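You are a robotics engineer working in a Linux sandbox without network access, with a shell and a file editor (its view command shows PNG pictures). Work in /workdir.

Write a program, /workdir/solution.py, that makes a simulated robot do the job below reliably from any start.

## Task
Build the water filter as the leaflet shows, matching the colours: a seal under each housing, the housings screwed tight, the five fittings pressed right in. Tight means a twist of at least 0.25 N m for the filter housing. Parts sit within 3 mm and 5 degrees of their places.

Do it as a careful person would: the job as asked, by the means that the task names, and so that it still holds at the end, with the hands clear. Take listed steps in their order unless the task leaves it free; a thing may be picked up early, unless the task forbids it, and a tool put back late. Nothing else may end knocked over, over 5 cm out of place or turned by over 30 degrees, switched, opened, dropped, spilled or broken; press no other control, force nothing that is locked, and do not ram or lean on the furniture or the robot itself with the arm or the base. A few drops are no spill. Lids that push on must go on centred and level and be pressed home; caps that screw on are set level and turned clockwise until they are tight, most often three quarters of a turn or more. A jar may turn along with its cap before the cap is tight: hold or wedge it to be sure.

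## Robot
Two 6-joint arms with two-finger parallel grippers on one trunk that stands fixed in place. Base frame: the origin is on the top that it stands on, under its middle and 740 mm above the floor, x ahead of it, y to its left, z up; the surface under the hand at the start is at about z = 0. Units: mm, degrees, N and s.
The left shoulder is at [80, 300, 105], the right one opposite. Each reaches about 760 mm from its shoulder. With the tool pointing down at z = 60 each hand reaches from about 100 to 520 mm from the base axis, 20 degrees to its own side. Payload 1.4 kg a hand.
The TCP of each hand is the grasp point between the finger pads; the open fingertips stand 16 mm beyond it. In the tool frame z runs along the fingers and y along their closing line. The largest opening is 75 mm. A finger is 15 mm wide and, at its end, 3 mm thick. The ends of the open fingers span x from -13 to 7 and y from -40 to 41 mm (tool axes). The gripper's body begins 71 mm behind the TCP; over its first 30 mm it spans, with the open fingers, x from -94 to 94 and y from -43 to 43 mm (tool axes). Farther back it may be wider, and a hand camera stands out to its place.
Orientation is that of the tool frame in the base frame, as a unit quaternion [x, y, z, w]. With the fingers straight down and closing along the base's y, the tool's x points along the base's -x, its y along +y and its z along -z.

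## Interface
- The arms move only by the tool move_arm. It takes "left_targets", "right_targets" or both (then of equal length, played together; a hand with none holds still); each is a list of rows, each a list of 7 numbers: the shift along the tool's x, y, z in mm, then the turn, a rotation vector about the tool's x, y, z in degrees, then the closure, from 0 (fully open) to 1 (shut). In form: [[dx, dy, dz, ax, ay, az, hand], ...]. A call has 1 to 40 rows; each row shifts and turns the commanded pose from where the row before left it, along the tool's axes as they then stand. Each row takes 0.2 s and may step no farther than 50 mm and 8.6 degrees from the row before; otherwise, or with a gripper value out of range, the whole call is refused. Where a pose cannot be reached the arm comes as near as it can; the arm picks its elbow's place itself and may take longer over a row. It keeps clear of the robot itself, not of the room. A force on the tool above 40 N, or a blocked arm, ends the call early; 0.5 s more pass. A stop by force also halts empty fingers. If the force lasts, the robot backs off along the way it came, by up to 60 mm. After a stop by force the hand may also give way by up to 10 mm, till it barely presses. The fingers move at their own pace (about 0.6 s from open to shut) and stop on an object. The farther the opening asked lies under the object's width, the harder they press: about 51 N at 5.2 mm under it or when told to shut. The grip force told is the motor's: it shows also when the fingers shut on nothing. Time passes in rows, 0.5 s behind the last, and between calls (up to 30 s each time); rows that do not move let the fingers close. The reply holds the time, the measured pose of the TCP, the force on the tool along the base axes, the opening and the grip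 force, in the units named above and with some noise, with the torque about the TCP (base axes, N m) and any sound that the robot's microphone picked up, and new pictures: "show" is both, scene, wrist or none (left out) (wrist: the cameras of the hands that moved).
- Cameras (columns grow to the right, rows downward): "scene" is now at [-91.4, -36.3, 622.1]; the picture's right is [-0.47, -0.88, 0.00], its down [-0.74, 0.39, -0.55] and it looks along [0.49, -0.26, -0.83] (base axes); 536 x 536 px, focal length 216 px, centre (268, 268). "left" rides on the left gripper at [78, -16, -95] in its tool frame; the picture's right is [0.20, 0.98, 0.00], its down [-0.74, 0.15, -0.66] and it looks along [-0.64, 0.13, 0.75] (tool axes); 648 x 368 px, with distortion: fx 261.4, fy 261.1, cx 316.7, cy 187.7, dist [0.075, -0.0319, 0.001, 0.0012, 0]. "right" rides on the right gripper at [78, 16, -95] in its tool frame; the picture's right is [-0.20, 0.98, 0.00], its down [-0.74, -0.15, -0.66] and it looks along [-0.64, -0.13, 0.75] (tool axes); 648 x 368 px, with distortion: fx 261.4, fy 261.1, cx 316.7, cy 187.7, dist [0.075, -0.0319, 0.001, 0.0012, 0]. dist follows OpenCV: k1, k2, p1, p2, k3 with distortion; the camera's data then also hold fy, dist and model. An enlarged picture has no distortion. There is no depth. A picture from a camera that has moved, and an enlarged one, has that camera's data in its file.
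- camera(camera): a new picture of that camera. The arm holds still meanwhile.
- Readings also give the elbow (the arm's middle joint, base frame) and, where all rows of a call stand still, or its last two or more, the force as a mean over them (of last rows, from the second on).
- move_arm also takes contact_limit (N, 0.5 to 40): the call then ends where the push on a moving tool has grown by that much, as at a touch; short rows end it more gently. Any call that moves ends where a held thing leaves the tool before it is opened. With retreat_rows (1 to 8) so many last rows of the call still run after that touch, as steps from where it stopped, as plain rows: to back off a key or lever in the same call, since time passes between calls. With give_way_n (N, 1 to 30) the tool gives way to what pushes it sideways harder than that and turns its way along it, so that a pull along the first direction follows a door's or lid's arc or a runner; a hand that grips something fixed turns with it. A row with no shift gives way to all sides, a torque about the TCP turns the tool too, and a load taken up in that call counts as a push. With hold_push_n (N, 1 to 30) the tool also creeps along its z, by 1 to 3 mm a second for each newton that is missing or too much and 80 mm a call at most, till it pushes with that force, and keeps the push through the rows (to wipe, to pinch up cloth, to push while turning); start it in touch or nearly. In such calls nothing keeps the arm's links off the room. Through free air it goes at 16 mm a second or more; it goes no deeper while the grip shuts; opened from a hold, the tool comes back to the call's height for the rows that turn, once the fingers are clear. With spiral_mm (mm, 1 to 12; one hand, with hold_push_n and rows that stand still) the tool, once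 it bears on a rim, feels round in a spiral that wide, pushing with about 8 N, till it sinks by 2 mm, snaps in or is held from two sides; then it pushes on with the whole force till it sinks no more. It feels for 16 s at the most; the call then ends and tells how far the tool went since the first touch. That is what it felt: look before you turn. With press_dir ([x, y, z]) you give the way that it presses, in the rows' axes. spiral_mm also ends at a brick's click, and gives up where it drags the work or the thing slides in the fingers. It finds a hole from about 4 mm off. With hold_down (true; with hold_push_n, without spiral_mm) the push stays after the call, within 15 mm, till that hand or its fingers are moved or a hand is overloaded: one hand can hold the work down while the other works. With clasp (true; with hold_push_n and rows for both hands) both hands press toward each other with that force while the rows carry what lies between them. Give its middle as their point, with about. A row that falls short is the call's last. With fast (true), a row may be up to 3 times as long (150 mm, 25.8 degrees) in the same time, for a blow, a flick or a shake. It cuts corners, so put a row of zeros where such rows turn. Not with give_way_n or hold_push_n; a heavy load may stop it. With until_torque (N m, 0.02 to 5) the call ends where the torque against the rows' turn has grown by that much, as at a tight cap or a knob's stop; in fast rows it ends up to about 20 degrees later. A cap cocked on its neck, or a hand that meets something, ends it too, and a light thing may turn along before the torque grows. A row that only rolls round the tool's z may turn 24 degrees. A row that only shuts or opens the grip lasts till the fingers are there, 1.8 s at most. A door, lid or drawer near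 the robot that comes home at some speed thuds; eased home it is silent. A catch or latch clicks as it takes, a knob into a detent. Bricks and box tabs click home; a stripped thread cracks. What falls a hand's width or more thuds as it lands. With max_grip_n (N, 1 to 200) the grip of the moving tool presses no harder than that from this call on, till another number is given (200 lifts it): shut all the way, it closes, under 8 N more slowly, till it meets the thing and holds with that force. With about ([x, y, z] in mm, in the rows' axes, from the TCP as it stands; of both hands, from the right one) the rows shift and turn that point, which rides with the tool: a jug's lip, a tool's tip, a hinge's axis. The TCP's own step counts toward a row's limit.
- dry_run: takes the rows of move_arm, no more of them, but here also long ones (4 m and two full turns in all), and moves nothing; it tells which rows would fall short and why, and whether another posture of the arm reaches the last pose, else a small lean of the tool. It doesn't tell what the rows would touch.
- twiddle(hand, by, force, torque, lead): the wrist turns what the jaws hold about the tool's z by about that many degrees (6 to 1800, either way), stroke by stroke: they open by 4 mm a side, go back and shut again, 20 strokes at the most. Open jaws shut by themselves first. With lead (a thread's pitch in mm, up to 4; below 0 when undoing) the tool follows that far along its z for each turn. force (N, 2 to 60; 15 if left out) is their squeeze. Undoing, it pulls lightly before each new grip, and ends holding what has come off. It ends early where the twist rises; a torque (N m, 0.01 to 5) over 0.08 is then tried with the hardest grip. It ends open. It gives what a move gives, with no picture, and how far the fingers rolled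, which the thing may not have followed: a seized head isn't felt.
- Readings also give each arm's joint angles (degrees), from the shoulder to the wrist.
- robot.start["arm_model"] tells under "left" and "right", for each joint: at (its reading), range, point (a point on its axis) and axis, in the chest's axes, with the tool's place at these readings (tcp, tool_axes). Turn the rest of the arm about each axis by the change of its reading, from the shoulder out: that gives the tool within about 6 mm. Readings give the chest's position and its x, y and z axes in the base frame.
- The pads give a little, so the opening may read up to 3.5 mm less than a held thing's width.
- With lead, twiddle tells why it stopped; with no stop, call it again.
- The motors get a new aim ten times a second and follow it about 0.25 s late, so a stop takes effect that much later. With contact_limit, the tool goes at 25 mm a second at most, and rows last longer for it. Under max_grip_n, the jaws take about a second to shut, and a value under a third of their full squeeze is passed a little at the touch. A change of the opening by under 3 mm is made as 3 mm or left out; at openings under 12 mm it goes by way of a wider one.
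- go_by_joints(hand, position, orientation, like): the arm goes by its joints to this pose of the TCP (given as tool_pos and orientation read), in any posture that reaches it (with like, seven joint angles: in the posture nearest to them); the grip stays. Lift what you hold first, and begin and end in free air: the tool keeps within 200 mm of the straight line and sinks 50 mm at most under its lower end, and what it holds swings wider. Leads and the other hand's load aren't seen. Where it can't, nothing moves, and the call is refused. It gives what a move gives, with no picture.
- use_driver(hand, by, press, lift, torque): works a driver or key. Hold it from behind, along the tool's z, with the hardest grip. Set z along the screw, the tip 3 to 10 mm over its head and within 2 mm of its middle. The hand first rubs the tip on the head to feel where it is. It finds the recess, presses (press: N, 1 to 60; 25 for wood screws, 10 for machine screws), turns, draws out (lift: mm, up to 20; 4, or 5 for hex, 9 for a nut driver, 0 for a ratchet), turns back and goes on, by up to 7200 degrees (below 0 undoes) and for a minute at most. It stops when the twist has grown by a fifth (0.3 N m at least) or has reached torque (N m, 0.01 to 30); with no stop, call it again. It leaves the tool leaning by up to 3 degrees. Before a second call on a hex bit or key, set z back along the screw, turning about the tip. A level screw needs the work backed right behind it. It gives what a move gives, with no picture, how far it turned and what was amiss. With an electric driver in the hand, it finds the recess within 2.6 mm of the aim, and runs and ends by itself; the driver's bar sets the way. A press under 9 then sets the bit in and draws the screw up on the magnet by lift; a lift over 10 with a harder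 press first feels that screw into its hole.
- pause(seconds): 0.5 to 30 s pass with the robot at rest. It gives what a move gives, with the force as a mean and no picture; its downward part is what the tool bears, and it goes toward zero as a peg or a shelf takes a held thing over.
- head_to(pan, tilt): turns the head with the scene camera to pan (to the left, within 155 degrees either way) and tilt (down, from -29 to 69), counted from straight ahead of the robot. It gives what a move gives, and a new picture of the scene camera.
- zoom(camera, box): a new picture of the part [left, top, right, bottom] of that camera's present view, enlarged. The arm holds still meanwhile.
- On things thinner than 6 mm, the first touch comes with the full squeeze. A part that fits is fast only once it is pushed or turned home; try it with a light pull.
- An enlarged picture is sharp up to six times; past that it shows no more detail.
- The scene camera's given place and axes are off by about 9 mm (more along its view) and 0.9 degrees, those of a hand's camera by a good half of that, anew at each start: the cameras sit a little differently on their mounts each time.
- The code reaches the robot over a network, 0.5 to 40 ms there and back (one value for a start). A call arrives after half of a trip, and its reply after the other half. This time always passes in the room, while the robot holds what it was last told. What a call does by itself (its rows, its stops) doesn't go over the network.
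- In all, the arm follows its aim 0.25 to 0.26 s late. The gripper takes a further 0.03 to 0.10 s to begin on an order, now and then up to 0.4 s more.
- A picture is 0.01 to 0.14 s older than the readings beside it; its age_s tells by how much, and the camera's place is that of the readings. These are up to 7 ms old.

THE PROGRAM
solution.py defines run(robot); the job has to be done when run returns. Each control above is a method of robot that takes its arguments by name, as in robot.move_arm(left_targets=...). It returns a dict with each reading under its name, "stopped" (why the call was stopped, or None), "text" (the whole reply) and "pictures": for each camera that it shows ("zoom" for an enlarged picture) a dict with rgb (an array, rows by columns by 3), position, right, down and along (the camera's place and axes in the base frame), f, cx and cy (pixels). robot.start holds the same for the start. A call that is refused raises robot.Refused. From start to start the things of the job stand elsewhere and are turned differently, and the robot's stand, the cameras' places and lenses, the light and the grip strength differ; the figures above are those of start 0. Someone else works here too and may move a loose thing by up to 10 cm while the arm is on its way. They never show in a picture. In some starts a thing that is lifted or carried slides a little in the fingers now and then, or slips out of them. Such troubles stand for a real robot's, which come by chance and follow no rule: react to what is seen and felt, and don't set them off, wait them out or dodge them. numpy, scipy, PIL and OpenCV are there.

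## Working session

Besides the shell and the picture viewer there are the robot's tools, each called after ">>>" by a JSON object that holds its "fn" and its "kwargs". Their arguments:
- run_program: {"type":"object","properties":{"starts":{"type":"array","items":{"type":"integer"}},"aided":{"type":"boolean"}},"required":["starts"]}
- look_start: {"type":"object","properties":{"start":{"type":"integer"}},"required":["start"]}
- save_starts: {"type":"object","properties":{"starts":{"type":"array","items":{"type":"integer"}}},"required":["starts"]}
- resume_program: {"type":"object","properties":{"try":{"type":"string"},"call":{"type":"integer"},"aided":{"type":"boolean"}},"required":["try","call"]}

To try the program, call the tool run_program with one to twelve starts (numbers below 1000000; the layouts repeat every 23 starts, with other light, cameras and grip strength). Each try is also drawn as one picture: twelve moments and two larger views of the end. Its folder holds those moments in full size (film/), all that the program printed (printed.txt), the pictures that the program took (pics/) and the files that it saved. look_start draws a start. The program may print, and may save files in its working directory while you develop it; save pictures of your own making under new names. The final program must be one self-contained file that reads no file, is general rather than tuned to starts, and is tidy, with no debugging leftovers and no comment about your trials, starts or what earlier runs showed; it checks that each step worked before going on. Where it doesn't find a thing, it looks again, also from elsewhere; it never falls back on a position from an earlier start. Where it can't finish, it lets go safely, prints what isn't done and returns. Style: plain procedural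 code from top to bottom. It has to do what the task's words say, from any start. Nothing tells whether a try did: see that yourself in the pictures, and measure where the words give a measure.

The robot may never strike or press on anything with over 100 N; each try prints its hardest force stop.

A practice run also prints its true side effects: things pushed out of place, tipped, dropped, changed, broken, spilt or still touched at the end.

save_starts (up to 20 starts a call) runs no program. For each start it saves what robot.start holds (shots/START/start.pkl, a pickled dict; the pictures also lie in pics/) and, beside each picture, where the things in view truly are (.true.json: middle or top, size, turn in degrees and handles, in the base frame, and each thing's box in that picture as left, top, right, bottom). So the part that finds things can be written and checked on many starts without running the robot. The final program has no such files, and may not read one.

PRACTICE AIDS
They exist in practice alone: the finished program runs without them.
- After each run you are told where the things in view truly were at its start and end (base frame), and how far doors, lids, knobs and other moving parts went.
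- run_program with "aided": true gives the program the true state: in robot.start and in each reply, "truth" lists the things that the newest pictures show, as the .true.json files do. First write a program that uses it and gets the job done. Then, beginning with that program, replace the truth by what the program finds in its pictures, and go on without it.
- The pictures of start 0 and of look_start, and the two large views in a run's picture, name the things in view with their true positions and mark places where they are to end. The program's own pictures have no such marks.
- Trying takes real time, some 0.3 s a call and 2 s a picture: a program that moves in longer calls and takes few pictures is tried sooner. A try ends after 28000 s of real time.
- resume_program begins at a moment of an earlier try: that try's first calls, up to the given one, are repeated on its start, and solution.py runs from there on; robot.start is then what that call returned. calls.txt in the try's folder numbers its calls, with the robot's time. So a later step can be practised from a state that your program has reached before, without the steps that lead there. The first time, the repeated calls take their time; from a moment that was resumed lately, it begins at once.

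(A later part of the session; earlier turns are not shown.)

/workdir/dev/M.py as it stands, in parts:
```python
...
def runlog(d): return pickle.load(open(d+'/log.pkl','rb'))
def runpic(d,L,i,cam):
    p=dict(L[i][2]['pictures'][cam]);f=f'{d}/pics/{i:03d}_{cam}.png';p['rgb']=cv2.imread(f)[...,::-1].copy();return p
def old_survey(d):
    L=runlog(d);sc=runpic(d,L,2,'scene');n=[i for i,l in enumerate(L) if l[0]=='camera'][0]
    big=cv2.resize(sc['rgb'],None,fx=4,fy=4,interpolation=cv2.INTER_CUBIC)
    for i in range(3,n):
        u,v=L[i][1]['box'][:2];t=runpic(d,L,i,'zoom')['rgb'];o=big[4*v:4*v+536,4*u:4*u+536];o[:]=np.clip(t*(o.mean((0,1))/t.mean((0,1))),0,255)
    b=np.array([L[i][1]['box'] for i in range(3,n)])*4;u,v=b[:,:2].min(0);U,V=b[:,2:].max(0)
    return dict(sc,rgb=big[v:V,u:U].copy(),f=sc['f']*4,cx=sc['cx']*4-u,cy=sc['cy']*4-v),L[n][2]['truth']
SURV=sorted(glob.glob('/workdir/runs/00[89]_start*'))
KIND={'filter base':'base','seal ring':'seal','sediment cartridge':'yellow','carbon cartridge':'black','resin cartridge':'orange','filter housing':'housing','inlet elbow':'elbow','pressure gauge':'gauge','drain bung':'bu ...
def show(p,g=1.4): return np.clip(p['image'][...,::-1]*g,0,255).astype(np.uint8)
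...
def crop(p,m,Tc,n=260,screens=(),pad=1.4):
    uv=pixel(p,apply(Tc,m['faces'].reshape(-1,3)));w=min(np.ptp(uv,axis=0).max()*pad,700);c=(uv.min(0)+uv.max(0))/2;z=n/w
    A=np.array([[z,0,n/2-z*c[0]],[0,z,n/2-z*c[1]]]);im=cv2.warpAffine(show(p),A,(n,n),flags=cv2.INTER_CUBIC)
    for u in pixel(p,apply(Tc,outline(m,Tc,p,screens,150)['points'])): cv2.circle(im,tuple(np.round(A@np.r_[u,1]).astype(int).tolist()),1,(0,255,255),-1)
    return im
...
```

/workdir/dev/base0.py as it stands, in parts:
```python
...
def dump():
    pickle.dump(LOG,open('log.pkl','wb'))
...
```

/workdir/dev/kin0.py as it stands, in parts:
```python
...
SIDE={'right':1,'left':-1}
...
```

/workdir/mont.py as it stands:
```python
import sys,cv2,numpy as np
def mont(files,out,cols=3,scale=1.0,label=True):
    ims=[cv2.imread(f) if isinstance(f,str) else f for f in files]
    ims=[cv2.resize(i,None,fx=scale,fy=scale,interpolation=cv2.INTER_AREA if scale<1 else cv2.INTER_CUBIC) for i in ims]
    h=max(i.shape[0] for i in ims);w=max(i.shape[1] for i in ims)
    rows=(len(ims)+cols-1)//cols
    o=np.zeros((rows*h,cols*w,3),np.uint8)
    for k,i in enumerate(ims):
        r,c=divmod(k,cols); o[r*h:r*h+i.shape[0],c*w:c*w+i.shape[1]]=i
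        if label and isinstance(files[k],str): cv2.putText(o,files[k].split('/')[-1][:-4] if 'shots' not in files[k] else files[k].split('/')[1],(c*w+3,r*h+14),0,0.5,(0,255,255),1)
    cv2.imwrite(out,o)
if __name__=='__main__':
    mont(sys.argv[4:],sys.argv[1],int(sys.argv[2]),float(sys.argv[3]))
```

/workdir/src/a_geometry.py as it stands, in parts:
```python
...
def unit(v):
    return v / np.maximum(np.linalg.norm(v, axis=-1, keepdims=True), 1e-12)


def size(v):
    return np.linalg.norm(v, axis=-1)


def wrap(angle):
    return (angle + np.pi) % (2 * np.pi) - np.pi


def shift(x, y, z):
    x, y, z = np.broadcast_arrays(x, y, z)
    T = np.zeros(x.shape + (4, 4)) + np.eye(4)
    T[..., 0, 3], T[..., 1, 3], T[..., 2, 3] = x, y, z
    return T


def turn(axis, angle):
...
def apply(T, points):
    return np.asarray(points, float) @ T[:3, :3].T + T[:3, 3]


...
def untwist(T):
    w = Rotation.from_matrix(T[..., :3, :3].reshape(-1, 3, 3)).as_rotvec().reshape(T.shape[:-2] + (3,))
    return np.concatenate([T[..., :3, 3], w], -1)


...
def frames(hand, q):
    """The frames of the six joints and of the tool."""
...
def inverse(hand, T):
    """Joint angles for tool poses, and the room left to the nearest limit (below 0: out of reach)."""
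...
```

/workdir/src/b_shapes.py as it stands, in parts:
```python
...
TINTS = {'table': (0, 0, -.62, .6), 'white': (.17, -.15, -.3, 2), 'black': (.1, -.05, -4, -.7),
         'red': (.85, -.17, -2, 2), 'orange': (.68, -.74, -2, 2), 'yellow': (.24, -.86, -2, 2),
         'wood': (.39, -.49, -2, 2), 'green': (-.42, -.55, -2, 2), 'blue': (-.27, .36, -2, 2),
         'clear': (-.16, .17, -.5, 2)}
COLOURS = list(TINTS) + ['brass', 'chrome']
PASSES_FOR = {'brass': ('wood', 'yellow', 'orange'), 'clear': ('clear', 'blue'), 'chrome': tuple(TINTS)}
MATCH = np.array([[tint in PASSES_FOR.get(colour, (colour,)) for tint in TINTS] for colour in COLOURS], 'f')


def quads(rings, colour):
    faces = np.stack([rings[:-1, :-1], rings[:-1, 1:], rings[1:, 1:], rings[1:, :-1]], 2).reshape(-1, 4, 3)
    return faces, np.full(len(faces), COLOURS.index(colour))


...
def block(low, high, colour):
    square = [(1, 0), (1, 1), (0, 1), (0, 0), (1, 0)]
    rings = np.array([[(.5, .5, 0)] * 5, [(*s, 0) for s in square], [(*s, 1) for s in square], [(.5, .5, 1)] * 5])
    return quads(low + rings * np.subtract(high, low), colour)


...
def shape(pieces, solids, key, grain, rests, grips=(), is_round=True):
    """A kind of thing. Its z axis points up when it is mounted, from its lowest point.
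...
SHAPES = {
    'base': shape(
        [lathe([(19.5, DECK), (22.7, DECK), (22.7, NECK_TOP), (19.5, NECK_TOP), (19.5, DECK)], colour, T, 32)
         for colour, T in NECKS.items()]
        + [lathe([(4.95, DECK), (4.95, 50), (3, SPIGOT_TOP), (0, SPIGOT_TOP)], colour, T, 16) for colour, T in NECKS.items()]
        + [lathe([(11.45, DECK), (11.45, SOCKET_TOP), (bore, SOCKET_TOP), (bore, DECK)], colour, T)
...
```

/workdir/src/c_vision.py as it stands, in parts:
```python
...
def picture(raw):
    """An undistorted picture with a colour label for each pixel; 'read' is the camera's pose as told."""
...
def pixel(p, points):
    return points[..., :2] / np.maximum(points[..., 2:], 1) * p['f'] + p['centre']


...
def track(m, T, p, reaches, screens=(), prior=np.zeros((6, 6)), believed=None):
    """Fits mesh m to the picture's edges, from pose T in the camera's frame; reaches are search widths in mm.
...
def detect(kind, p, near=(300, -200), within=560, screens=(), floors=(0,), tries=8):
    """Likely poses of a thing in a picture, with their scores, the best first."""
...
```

View /tmp/a.png

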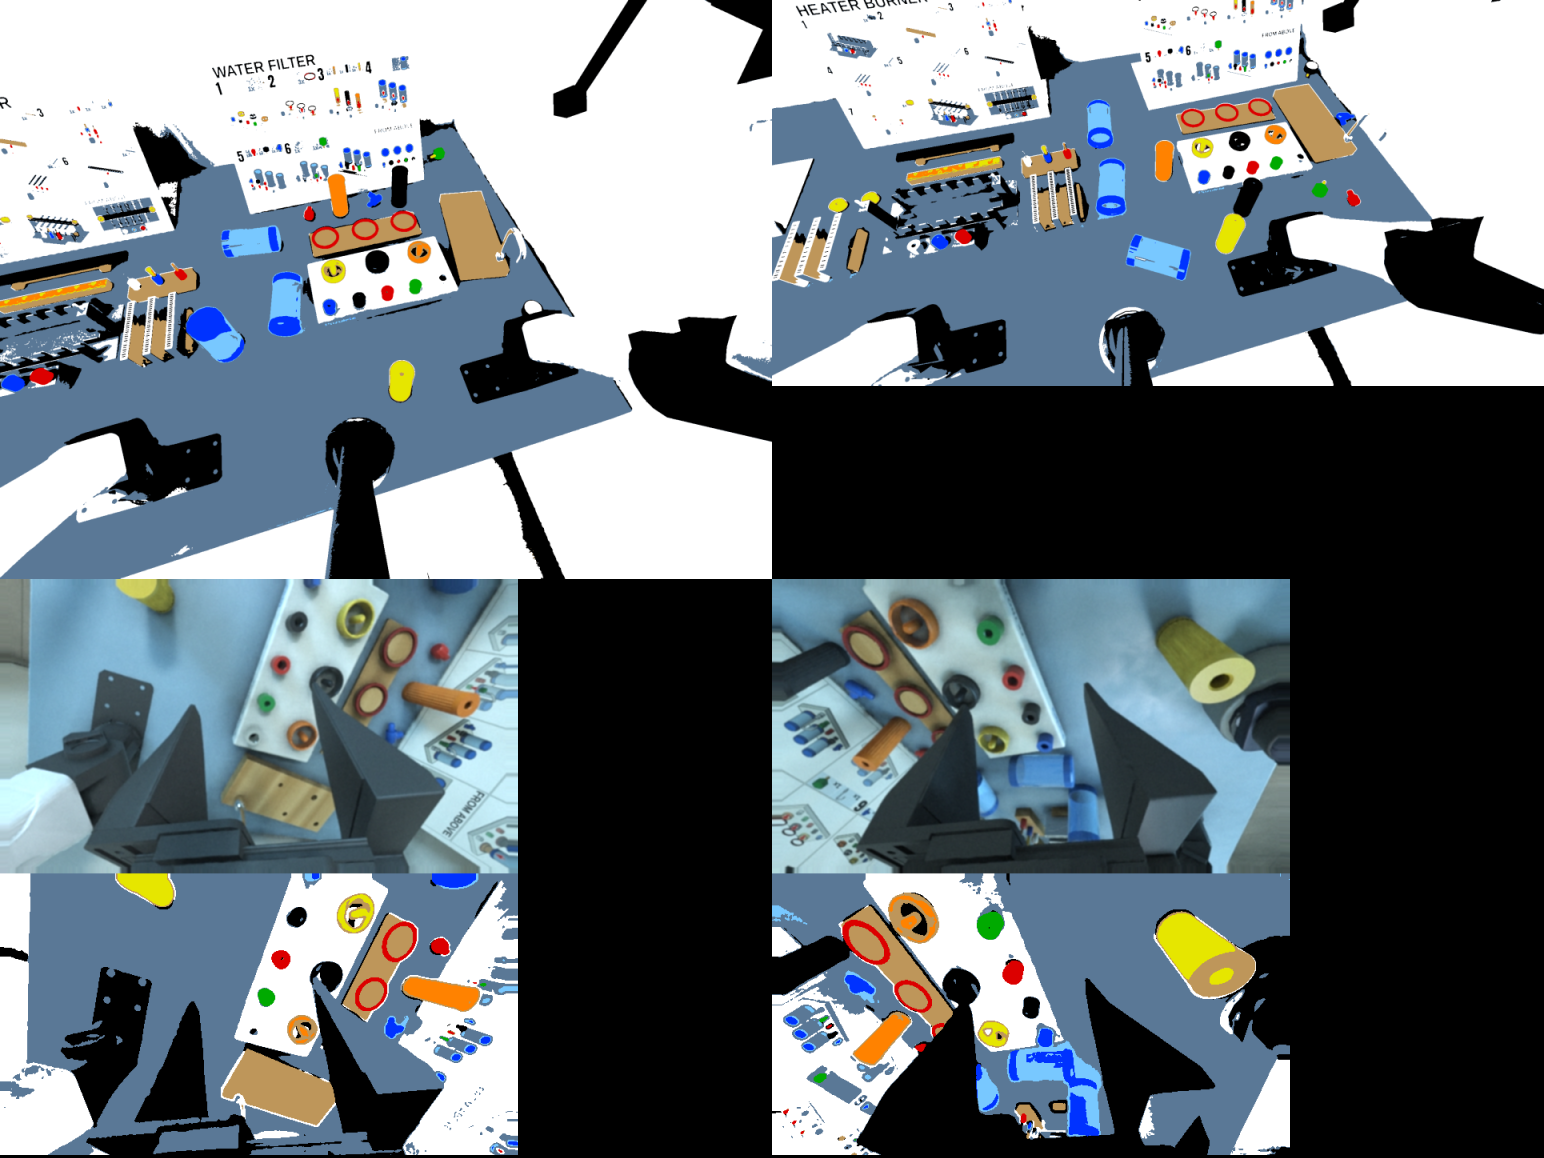

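```bash
cd /workdir; python3 - <<'E'
s=open('src/b_shapes.py').read()
s=s.replace("""PASSES_FOR = {'brass': ('wood', 'yellow', 'orange'), 'clear': ('clear', 'blue'), 'chrome': tuple(TINTS)}
MATCH = np.array([[tint in PASSES_FOR.get(colour, (colour,)) for tint in TINTS] for colour in COLOURS], 'f')
""","""LOOKS_LIKE = {'brass': dict(wood=1, yellow=1, orange=1), 'clear': dict(blue=1), 'blue': dict(clear=.4),
              'yellow': dict(wood=.5), 'orange': dict(wood=.5), 'chrome': dict.fromkeys(TINTS, 1)}
MATCH = np.array([[LOOKS_LIKE.get(colour, {}).get(tint, tint == colour) for tint in TINTS] for colour in COLOURS], 'f')
""")
open('src/b_shapes.py','w').write(s)
E
cat > /tmp/t2.py <<'E'
exec(open('dev/M.py').read())
ims=[];TT={};P=[]
for d in SURV:
    raw,T=old_survey(d);p=picture(raw);t0=time.time()
    f=detect('base',p);m=SHAPES['base'];X,s,H=track(m,inv(p['pose'])@f[0][1],p,[3,2,1,.5])
    t=[t for t in T if t['name']=='filter base'][0];B=shift(*t['centre'][:2],0)@turn(2,t['yaw']*DEG)
    e=untwist(inv(B)@p['pose']@X);o='%s B %.2f/%.2f %.0f |'%(d[-7:],s,f[1][0] if len(f)>1 else 0,size(e[:3]))
    B2=shift(*B[:3,3])@turn(2,np.arctan2(*(p['pose']@X)[1::-1,0]));p['pose']=B2@inv(X);P.append((p,T,B2));TT['base']=time.time()-t0
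    for k in ['seal','yellow','black','orange','housing','elbow','gauge','bung','knob']:
        t0=time.time();n=3 if k in('seal','housing') else 1
        f=detect(k,p,floors=(16,) if k=='seal' else (0,),tries=8*n);TT[k]=time.time()-t0;m=SHAPES[k];g=[]
        for s,X in f:
            if all(size(apply(X,m['centre'])-apply(Y,m['centre']))>m['reach']*.7 for _,Y in g): g.append((s,X))
        o+=' '+k[:2]
        for j,(s,X) in enumerate(g[:n+1]):
            tr=[t for t in T if KIND.get(t['name'])==k];c=apply(X,m['centre'])
            t=min(tr,key=lambda t:size(t['centre']-c)) if tr else None;bad=t is None or size(t['centre']-c)>12
            if not bad and t['tilt']>20:
                bad=abs(wrap(np.arctan2(X[1,2],X[0,2])-(t['yaw']+{'housing':0,'elbow':-90}.get(k,180))*DEG))>.25
            elif not bad: bad=X[2,2]<.9
            o+=(' %d%s' if j<n else ' (%d%s)')%(s*100,'!' if bad==(j<n) else '')
            if bad and j<n: ims.append(crop(p,m,inv(p['pose'])@X,200,pad=2))
    print(o)
print({k:round(v,1) for k,v in TT.items()});pickle.dump(P,open('/tmp/P.pkl','wb'))
if ims: mont(ims[:24],'/tmp/a.png',8,1)
E
time python3 /tmp/t2.py
```

```text
Still running in the background as job /tmp/bash_jobs.1000/991b41c8ba24 (pid 2544).
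```

View /tmp/a.png

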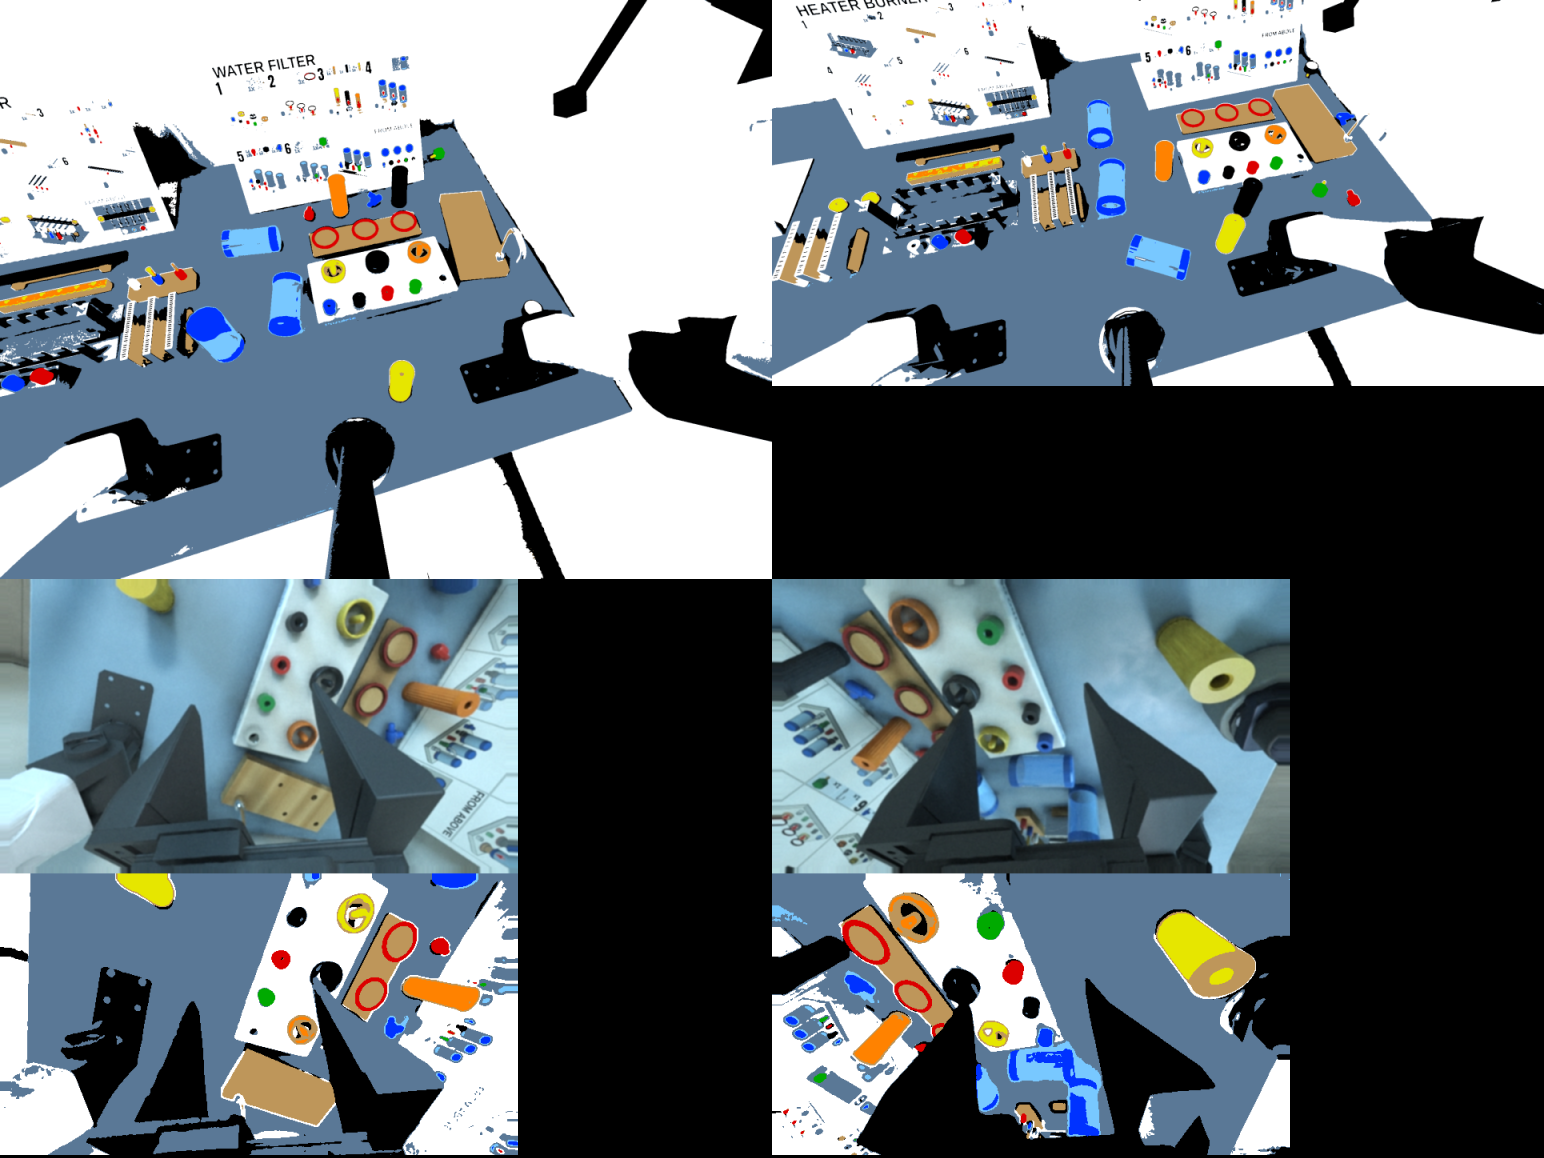

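```bash
kill -- -$(cat /tmp/bash_jobs.1000/991b41c8ba24/pid); cd /workdir; cat > /tmp/t3.py <<'E'
exec(open('dev/M.py').read())
import os
ims=[]
for d in [SURV[4],SURV[7]]:
    raw,T=old_survey(d);p=picture(raw);m=SHAPES['base']
    t=[t for t in T if t['name']=='filter base'][0];B=shift(*t['centre'][:2],0)@turn(2,t['yaw']*DEG)
    f=detect('base',p,t['centre'][:2],100);X,s,H=track(m,inv(p['pose'])@f[0][1],p,[3,2,1,.5]);p['pose']=B@inv(X);print(s,B[:3,3])
    for z,(x0,x1,y0,y1) in [(0,(-80,760,-720,420))]:
        X,Y=np.meshgrid(np.arange(x1,x0,-1.),np.arange(y1,y0,-1.),indexing='ij')
        uv=pixel(p,apply(inv(p['pose']),np.stack([X,Y,0*X+z],-1))).astype('f');im=cv2.remap(show(p),uv,None,cv2.INTER_LINEAR)
        for x in range(-50,760,50): cv2.line(im,(0,x1-x),(2000,x1-x),(0,200,200),1);cv2.putText(im,str(x),(2,x1-x-2),0,.4,(0,0,255))
        for y in range(-700,420,50): cv2.line(im,(y1-y,0),(y1-y,2000),(0,200,200),1);cv2.putText(im,str(y),(y1-y+2,12),0,.4,(0,0,255))
        ims.append(im)
cv2.imwrite('/tmp/a.png',ims[0])
E
time timeout 200 python3 /tmp/t3.py
```

```text
0.7837948699867586 [ 293. -115.    0.]
0.7750578972190695 [ 303. -120.    0.]
real	0m1.699s
user	0m1.:00s
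sys	0m0.115s
```

View /tmp/a.png

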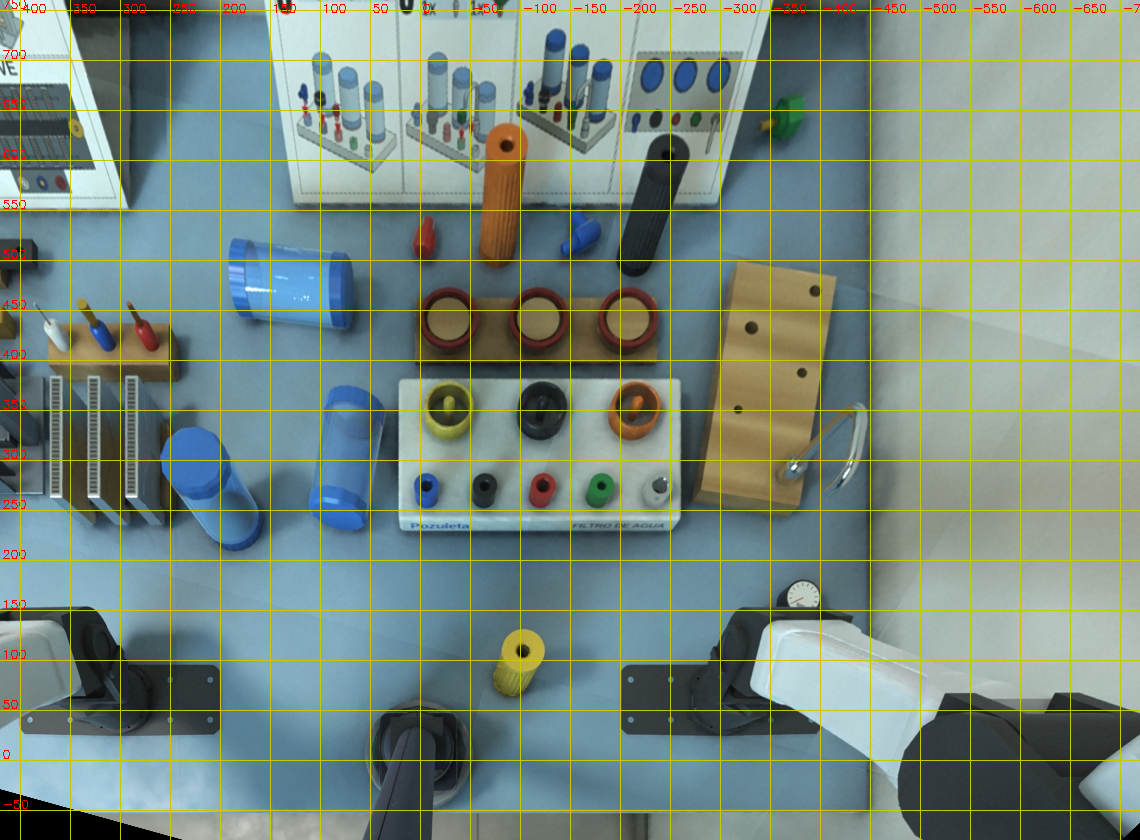

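```bash
cd /workdir; cat > src/d_body.py <<'E'


# ---------------------------------------------------------------- the robot's body and what it must keep off

# The finger along the tool's z: where its sloping edge lies and how thick it is.
FINGER_Z = np.array([-62, -50, -40, -20, 0, 16.])
FINGER_BACK = np.array([-94, -92, -62, -38, -20, -7.5])
FINGER_THICK = np.array([27, 27, 22, 14, 8, 3.])


def finger_balls():
    balls = []
    for z in (14.5, 10, 4, -3, -11, -20, -31, -43, -53):
        r, back = np.interp(z, FINGER_Z, FINGER_THICK) / 2, np.interp(z, FINGER_Z, FINGER_BACK)
        count = int(np.ceil((7 - back - 2 * r) / max(1.7 * r, 6))) + 1
        balls += [(x, r, z, r) for x in np.linspace(back + r, 7 - r, count)]
    return np.array(balls)


FINGER = finger_balls()
PALM = np.array([(x, y, -73, 13) for x in (-83, -57, -30, -4) for y in (-32, 0, 32)]
                + [(-44, 0, z, 32) for z in (-105, -135, -166)]
                + [(-75, 0, -92, 19), (10, 5, -103, 8), (35, 9, -101, 8), (58, 13, -99, 8), (83, 17, -99, 18)])
ARM = [(1, (0, 0, z), 38) for z in (0, 55, 105, 155, 205)] + [(1, (0, 0, 264), 52), (2, (35, 0, 45), 52)] \
    + [(2, (x, 0, 60), 35) for x in (95, 145, 195)] + [(2, (245, 0, 60), 44), (3, (35, 0, 45), 36), (3, (74, 0, 60), 42)]
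FIXTURES = [can(22, 0, 640), can(56, 0, 14), can(42, 0, 60)] + [
    solid for y in (-300, 300) for solid in (box((24, y - 100, 0), (96, y + 100, 8)), can(44, 0, 70, shift(60, y, 0)))]


def hand_balls(hand, opening):
    """Balls (x, y, z, radius) that fill the hand, in the tool's frame; the fingers come first."""
    finger = FINGER + [0, opening / 2, 0, 0]
    return np.r_[finger, finger * [1, -1, 1, 1], PALM * [1, SIDE[hand], 1, 1]]


def body_balls(hand, q, balls):
    """Centres and radii of the given balls on the tool and of the arm's balls, for a stack of postures."""
    F = frames(hand, q)
    arm = np.stack([F[link][..., :3, :] @ (*centre, 1) for link, centre, _ in ARM], -2)
    tool = balls[:, :3] @ np.swapaxes(F[6][..., :3, :3], -1, -2) + F[6][..., None, :3, 3]
    return np.concatenate([tool, arm], -2), np.r_[balls[:, 3], [r for _, _, r in ARM]]


def hand_faces(opening):
    """The hand as its own camera sees it, a little oversize, in the tool's frame."""
    faces = [block((-94, -60, -84), (11, 60, -59), 'black')[0]]
    for side in (1, -1):
        rings = np.array([[(9, -.8, z), (9, t + 2.5, z), (x - 2, t + 2.5, z), (x - 2, -.8, z), (9, -.8, z)]
                          for z, x, t in zip(FINGER_Z + [0, 0, 0, 0, 0, 3], FINGER_BACK, FINGER_THICK)])
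        rings = np.r_[rings, 0 * rings[:1] + rings[-1].mean(0)] + [0, opening / 2, 0]
        faces.append(quads(rings * [1, side, 1], 'black')[0][:, ::side])
    return np.concatenate(faces)


def distance(solid, points):
    T, half = solid
    local = (points - T[:3, 3]) @ T[:3, :3]
    if len(half) == 2:
        local = np.stack([size(local[..., :2]), local[..., 2]], -1)
    over = abs(local) - half
    return size(np.maximum(over, 0)) + np.minimum(over.max(-1), 0)


def solids_of(kind, T):
    return [(T @ S, half) for S, half in SHAPES[kind]['solids']]


def cover(p, centres, radii, mask):
    """Marks in mask where balls lie in the picture."""
    ring = np.array([(np.cos(a), np.sin(a)) for a in np.arange(12) * np.pi / 6])
    for centre, r in zip(apply(inv(p['pose']), centres), radii):
        if centre[2] > r + 20:
            across = unit(np.cross(centre, (0, 1, 0)))
            rim = centre + 1.04 * r * ring @ np.array([across, np.cross(unit(centre), across)])
            cv2.fillConvexPoly(mask, np.clip(pixel(p, rim), -9000, 9000).astype(np.int32), 1)


def cover_solids(p, solids, margin, mask):
    a = np.arange(16) * np.pi / 8
    for T, half in solids:
        h = half + margin
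        foot = h[0] * np.c_[np.cos(a), np.sin(a)] if len(h) == 2 else h[:2] * [(1, 1), (1, -1), (-1, 1), (-1, -1)]
        corners = apply(inv(p['pose']) @ T, [(x, y, z) for x, y in foot for z in (-h[-1], h[-1])])
        if corners[:, 2].max() > 20:
            cv2.fillConvexPoly(mask, cv2.convexHull(np.clip(pixel(p, corners), -9000, 9000).astype(np.int32)), 1)
E
cat > /tmp/t4.py <<'E'
exec(open('dev/M.py').read())
d='runs/007_start1';L=runlog(d);ims=[]
def tp(r,h):
    T=shift(*r[h+'_tool_pos']);T[:3,:3]=Rotation.from_quat(r[h+'_orientation']).as_matrix();return T
for i in (2,7,12,17):
    p=picture(runpic(d,L,i,'scene'));r=L[i][2];p['pose']=shift(3,-2,-2)@p['pose']
    im=cv2.resize(show(p,1.6),None,fx=1.5,fy=1.5);q=dict(p,f=p['f']*1.5,centre=p['centre']*1.5);mask=np.zeros(im.shape[:2],np.uint8)
    for h in SIDE: cover(q,*body_balls(h,inverse(h,tp(r,h))[0],hand_balls(h,75)),mask)
    cover_solids(q,FIXTURES,0,mask)
    cv2.drawContours(im,cv2.findContours(mask,cv2.RETR_LIST,cv2.CHAIN_APPROX_NONE)[0],-1,(0,255,255));ims.append(im[:640])
mont(ims[:2],'/tmp/a.png',2,1)
ims=[]
for i,c in ((27,'right'),(2,'right')):
    p=picture(runpic(d,L,i,c));r=L[i][2];E=inv(tp(r,'right'))@p['pose'];im=show(p,1.6);print(untwist(E),r['right_opening'])
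    for f in apply(inv(E),hand_faces(r['right_opening'])):
        if np.cross(f[2]-f[0],f[3]-f[1])@f[0]<0: cv2.polylines(im,[pixel(p,f).astype(np.int32)],True,(0,255,255))
    ims.append(np.pad(im,((0,0),(0,156),(0,0))))
cv2.imwrite('/tmp/a.png',np.vstack([cv2.imread('/tmp/a.png'),np.hstack(ims)]))
E
timeout 200 python3 /tmp/t4.py
```

```text
[ 77.92  17.16 -95.44  -0.51  -0.63   1.69] 37.9
[ 77.58  15.31 -93.87  -0.51  -0.64   1.69] 74.9
```

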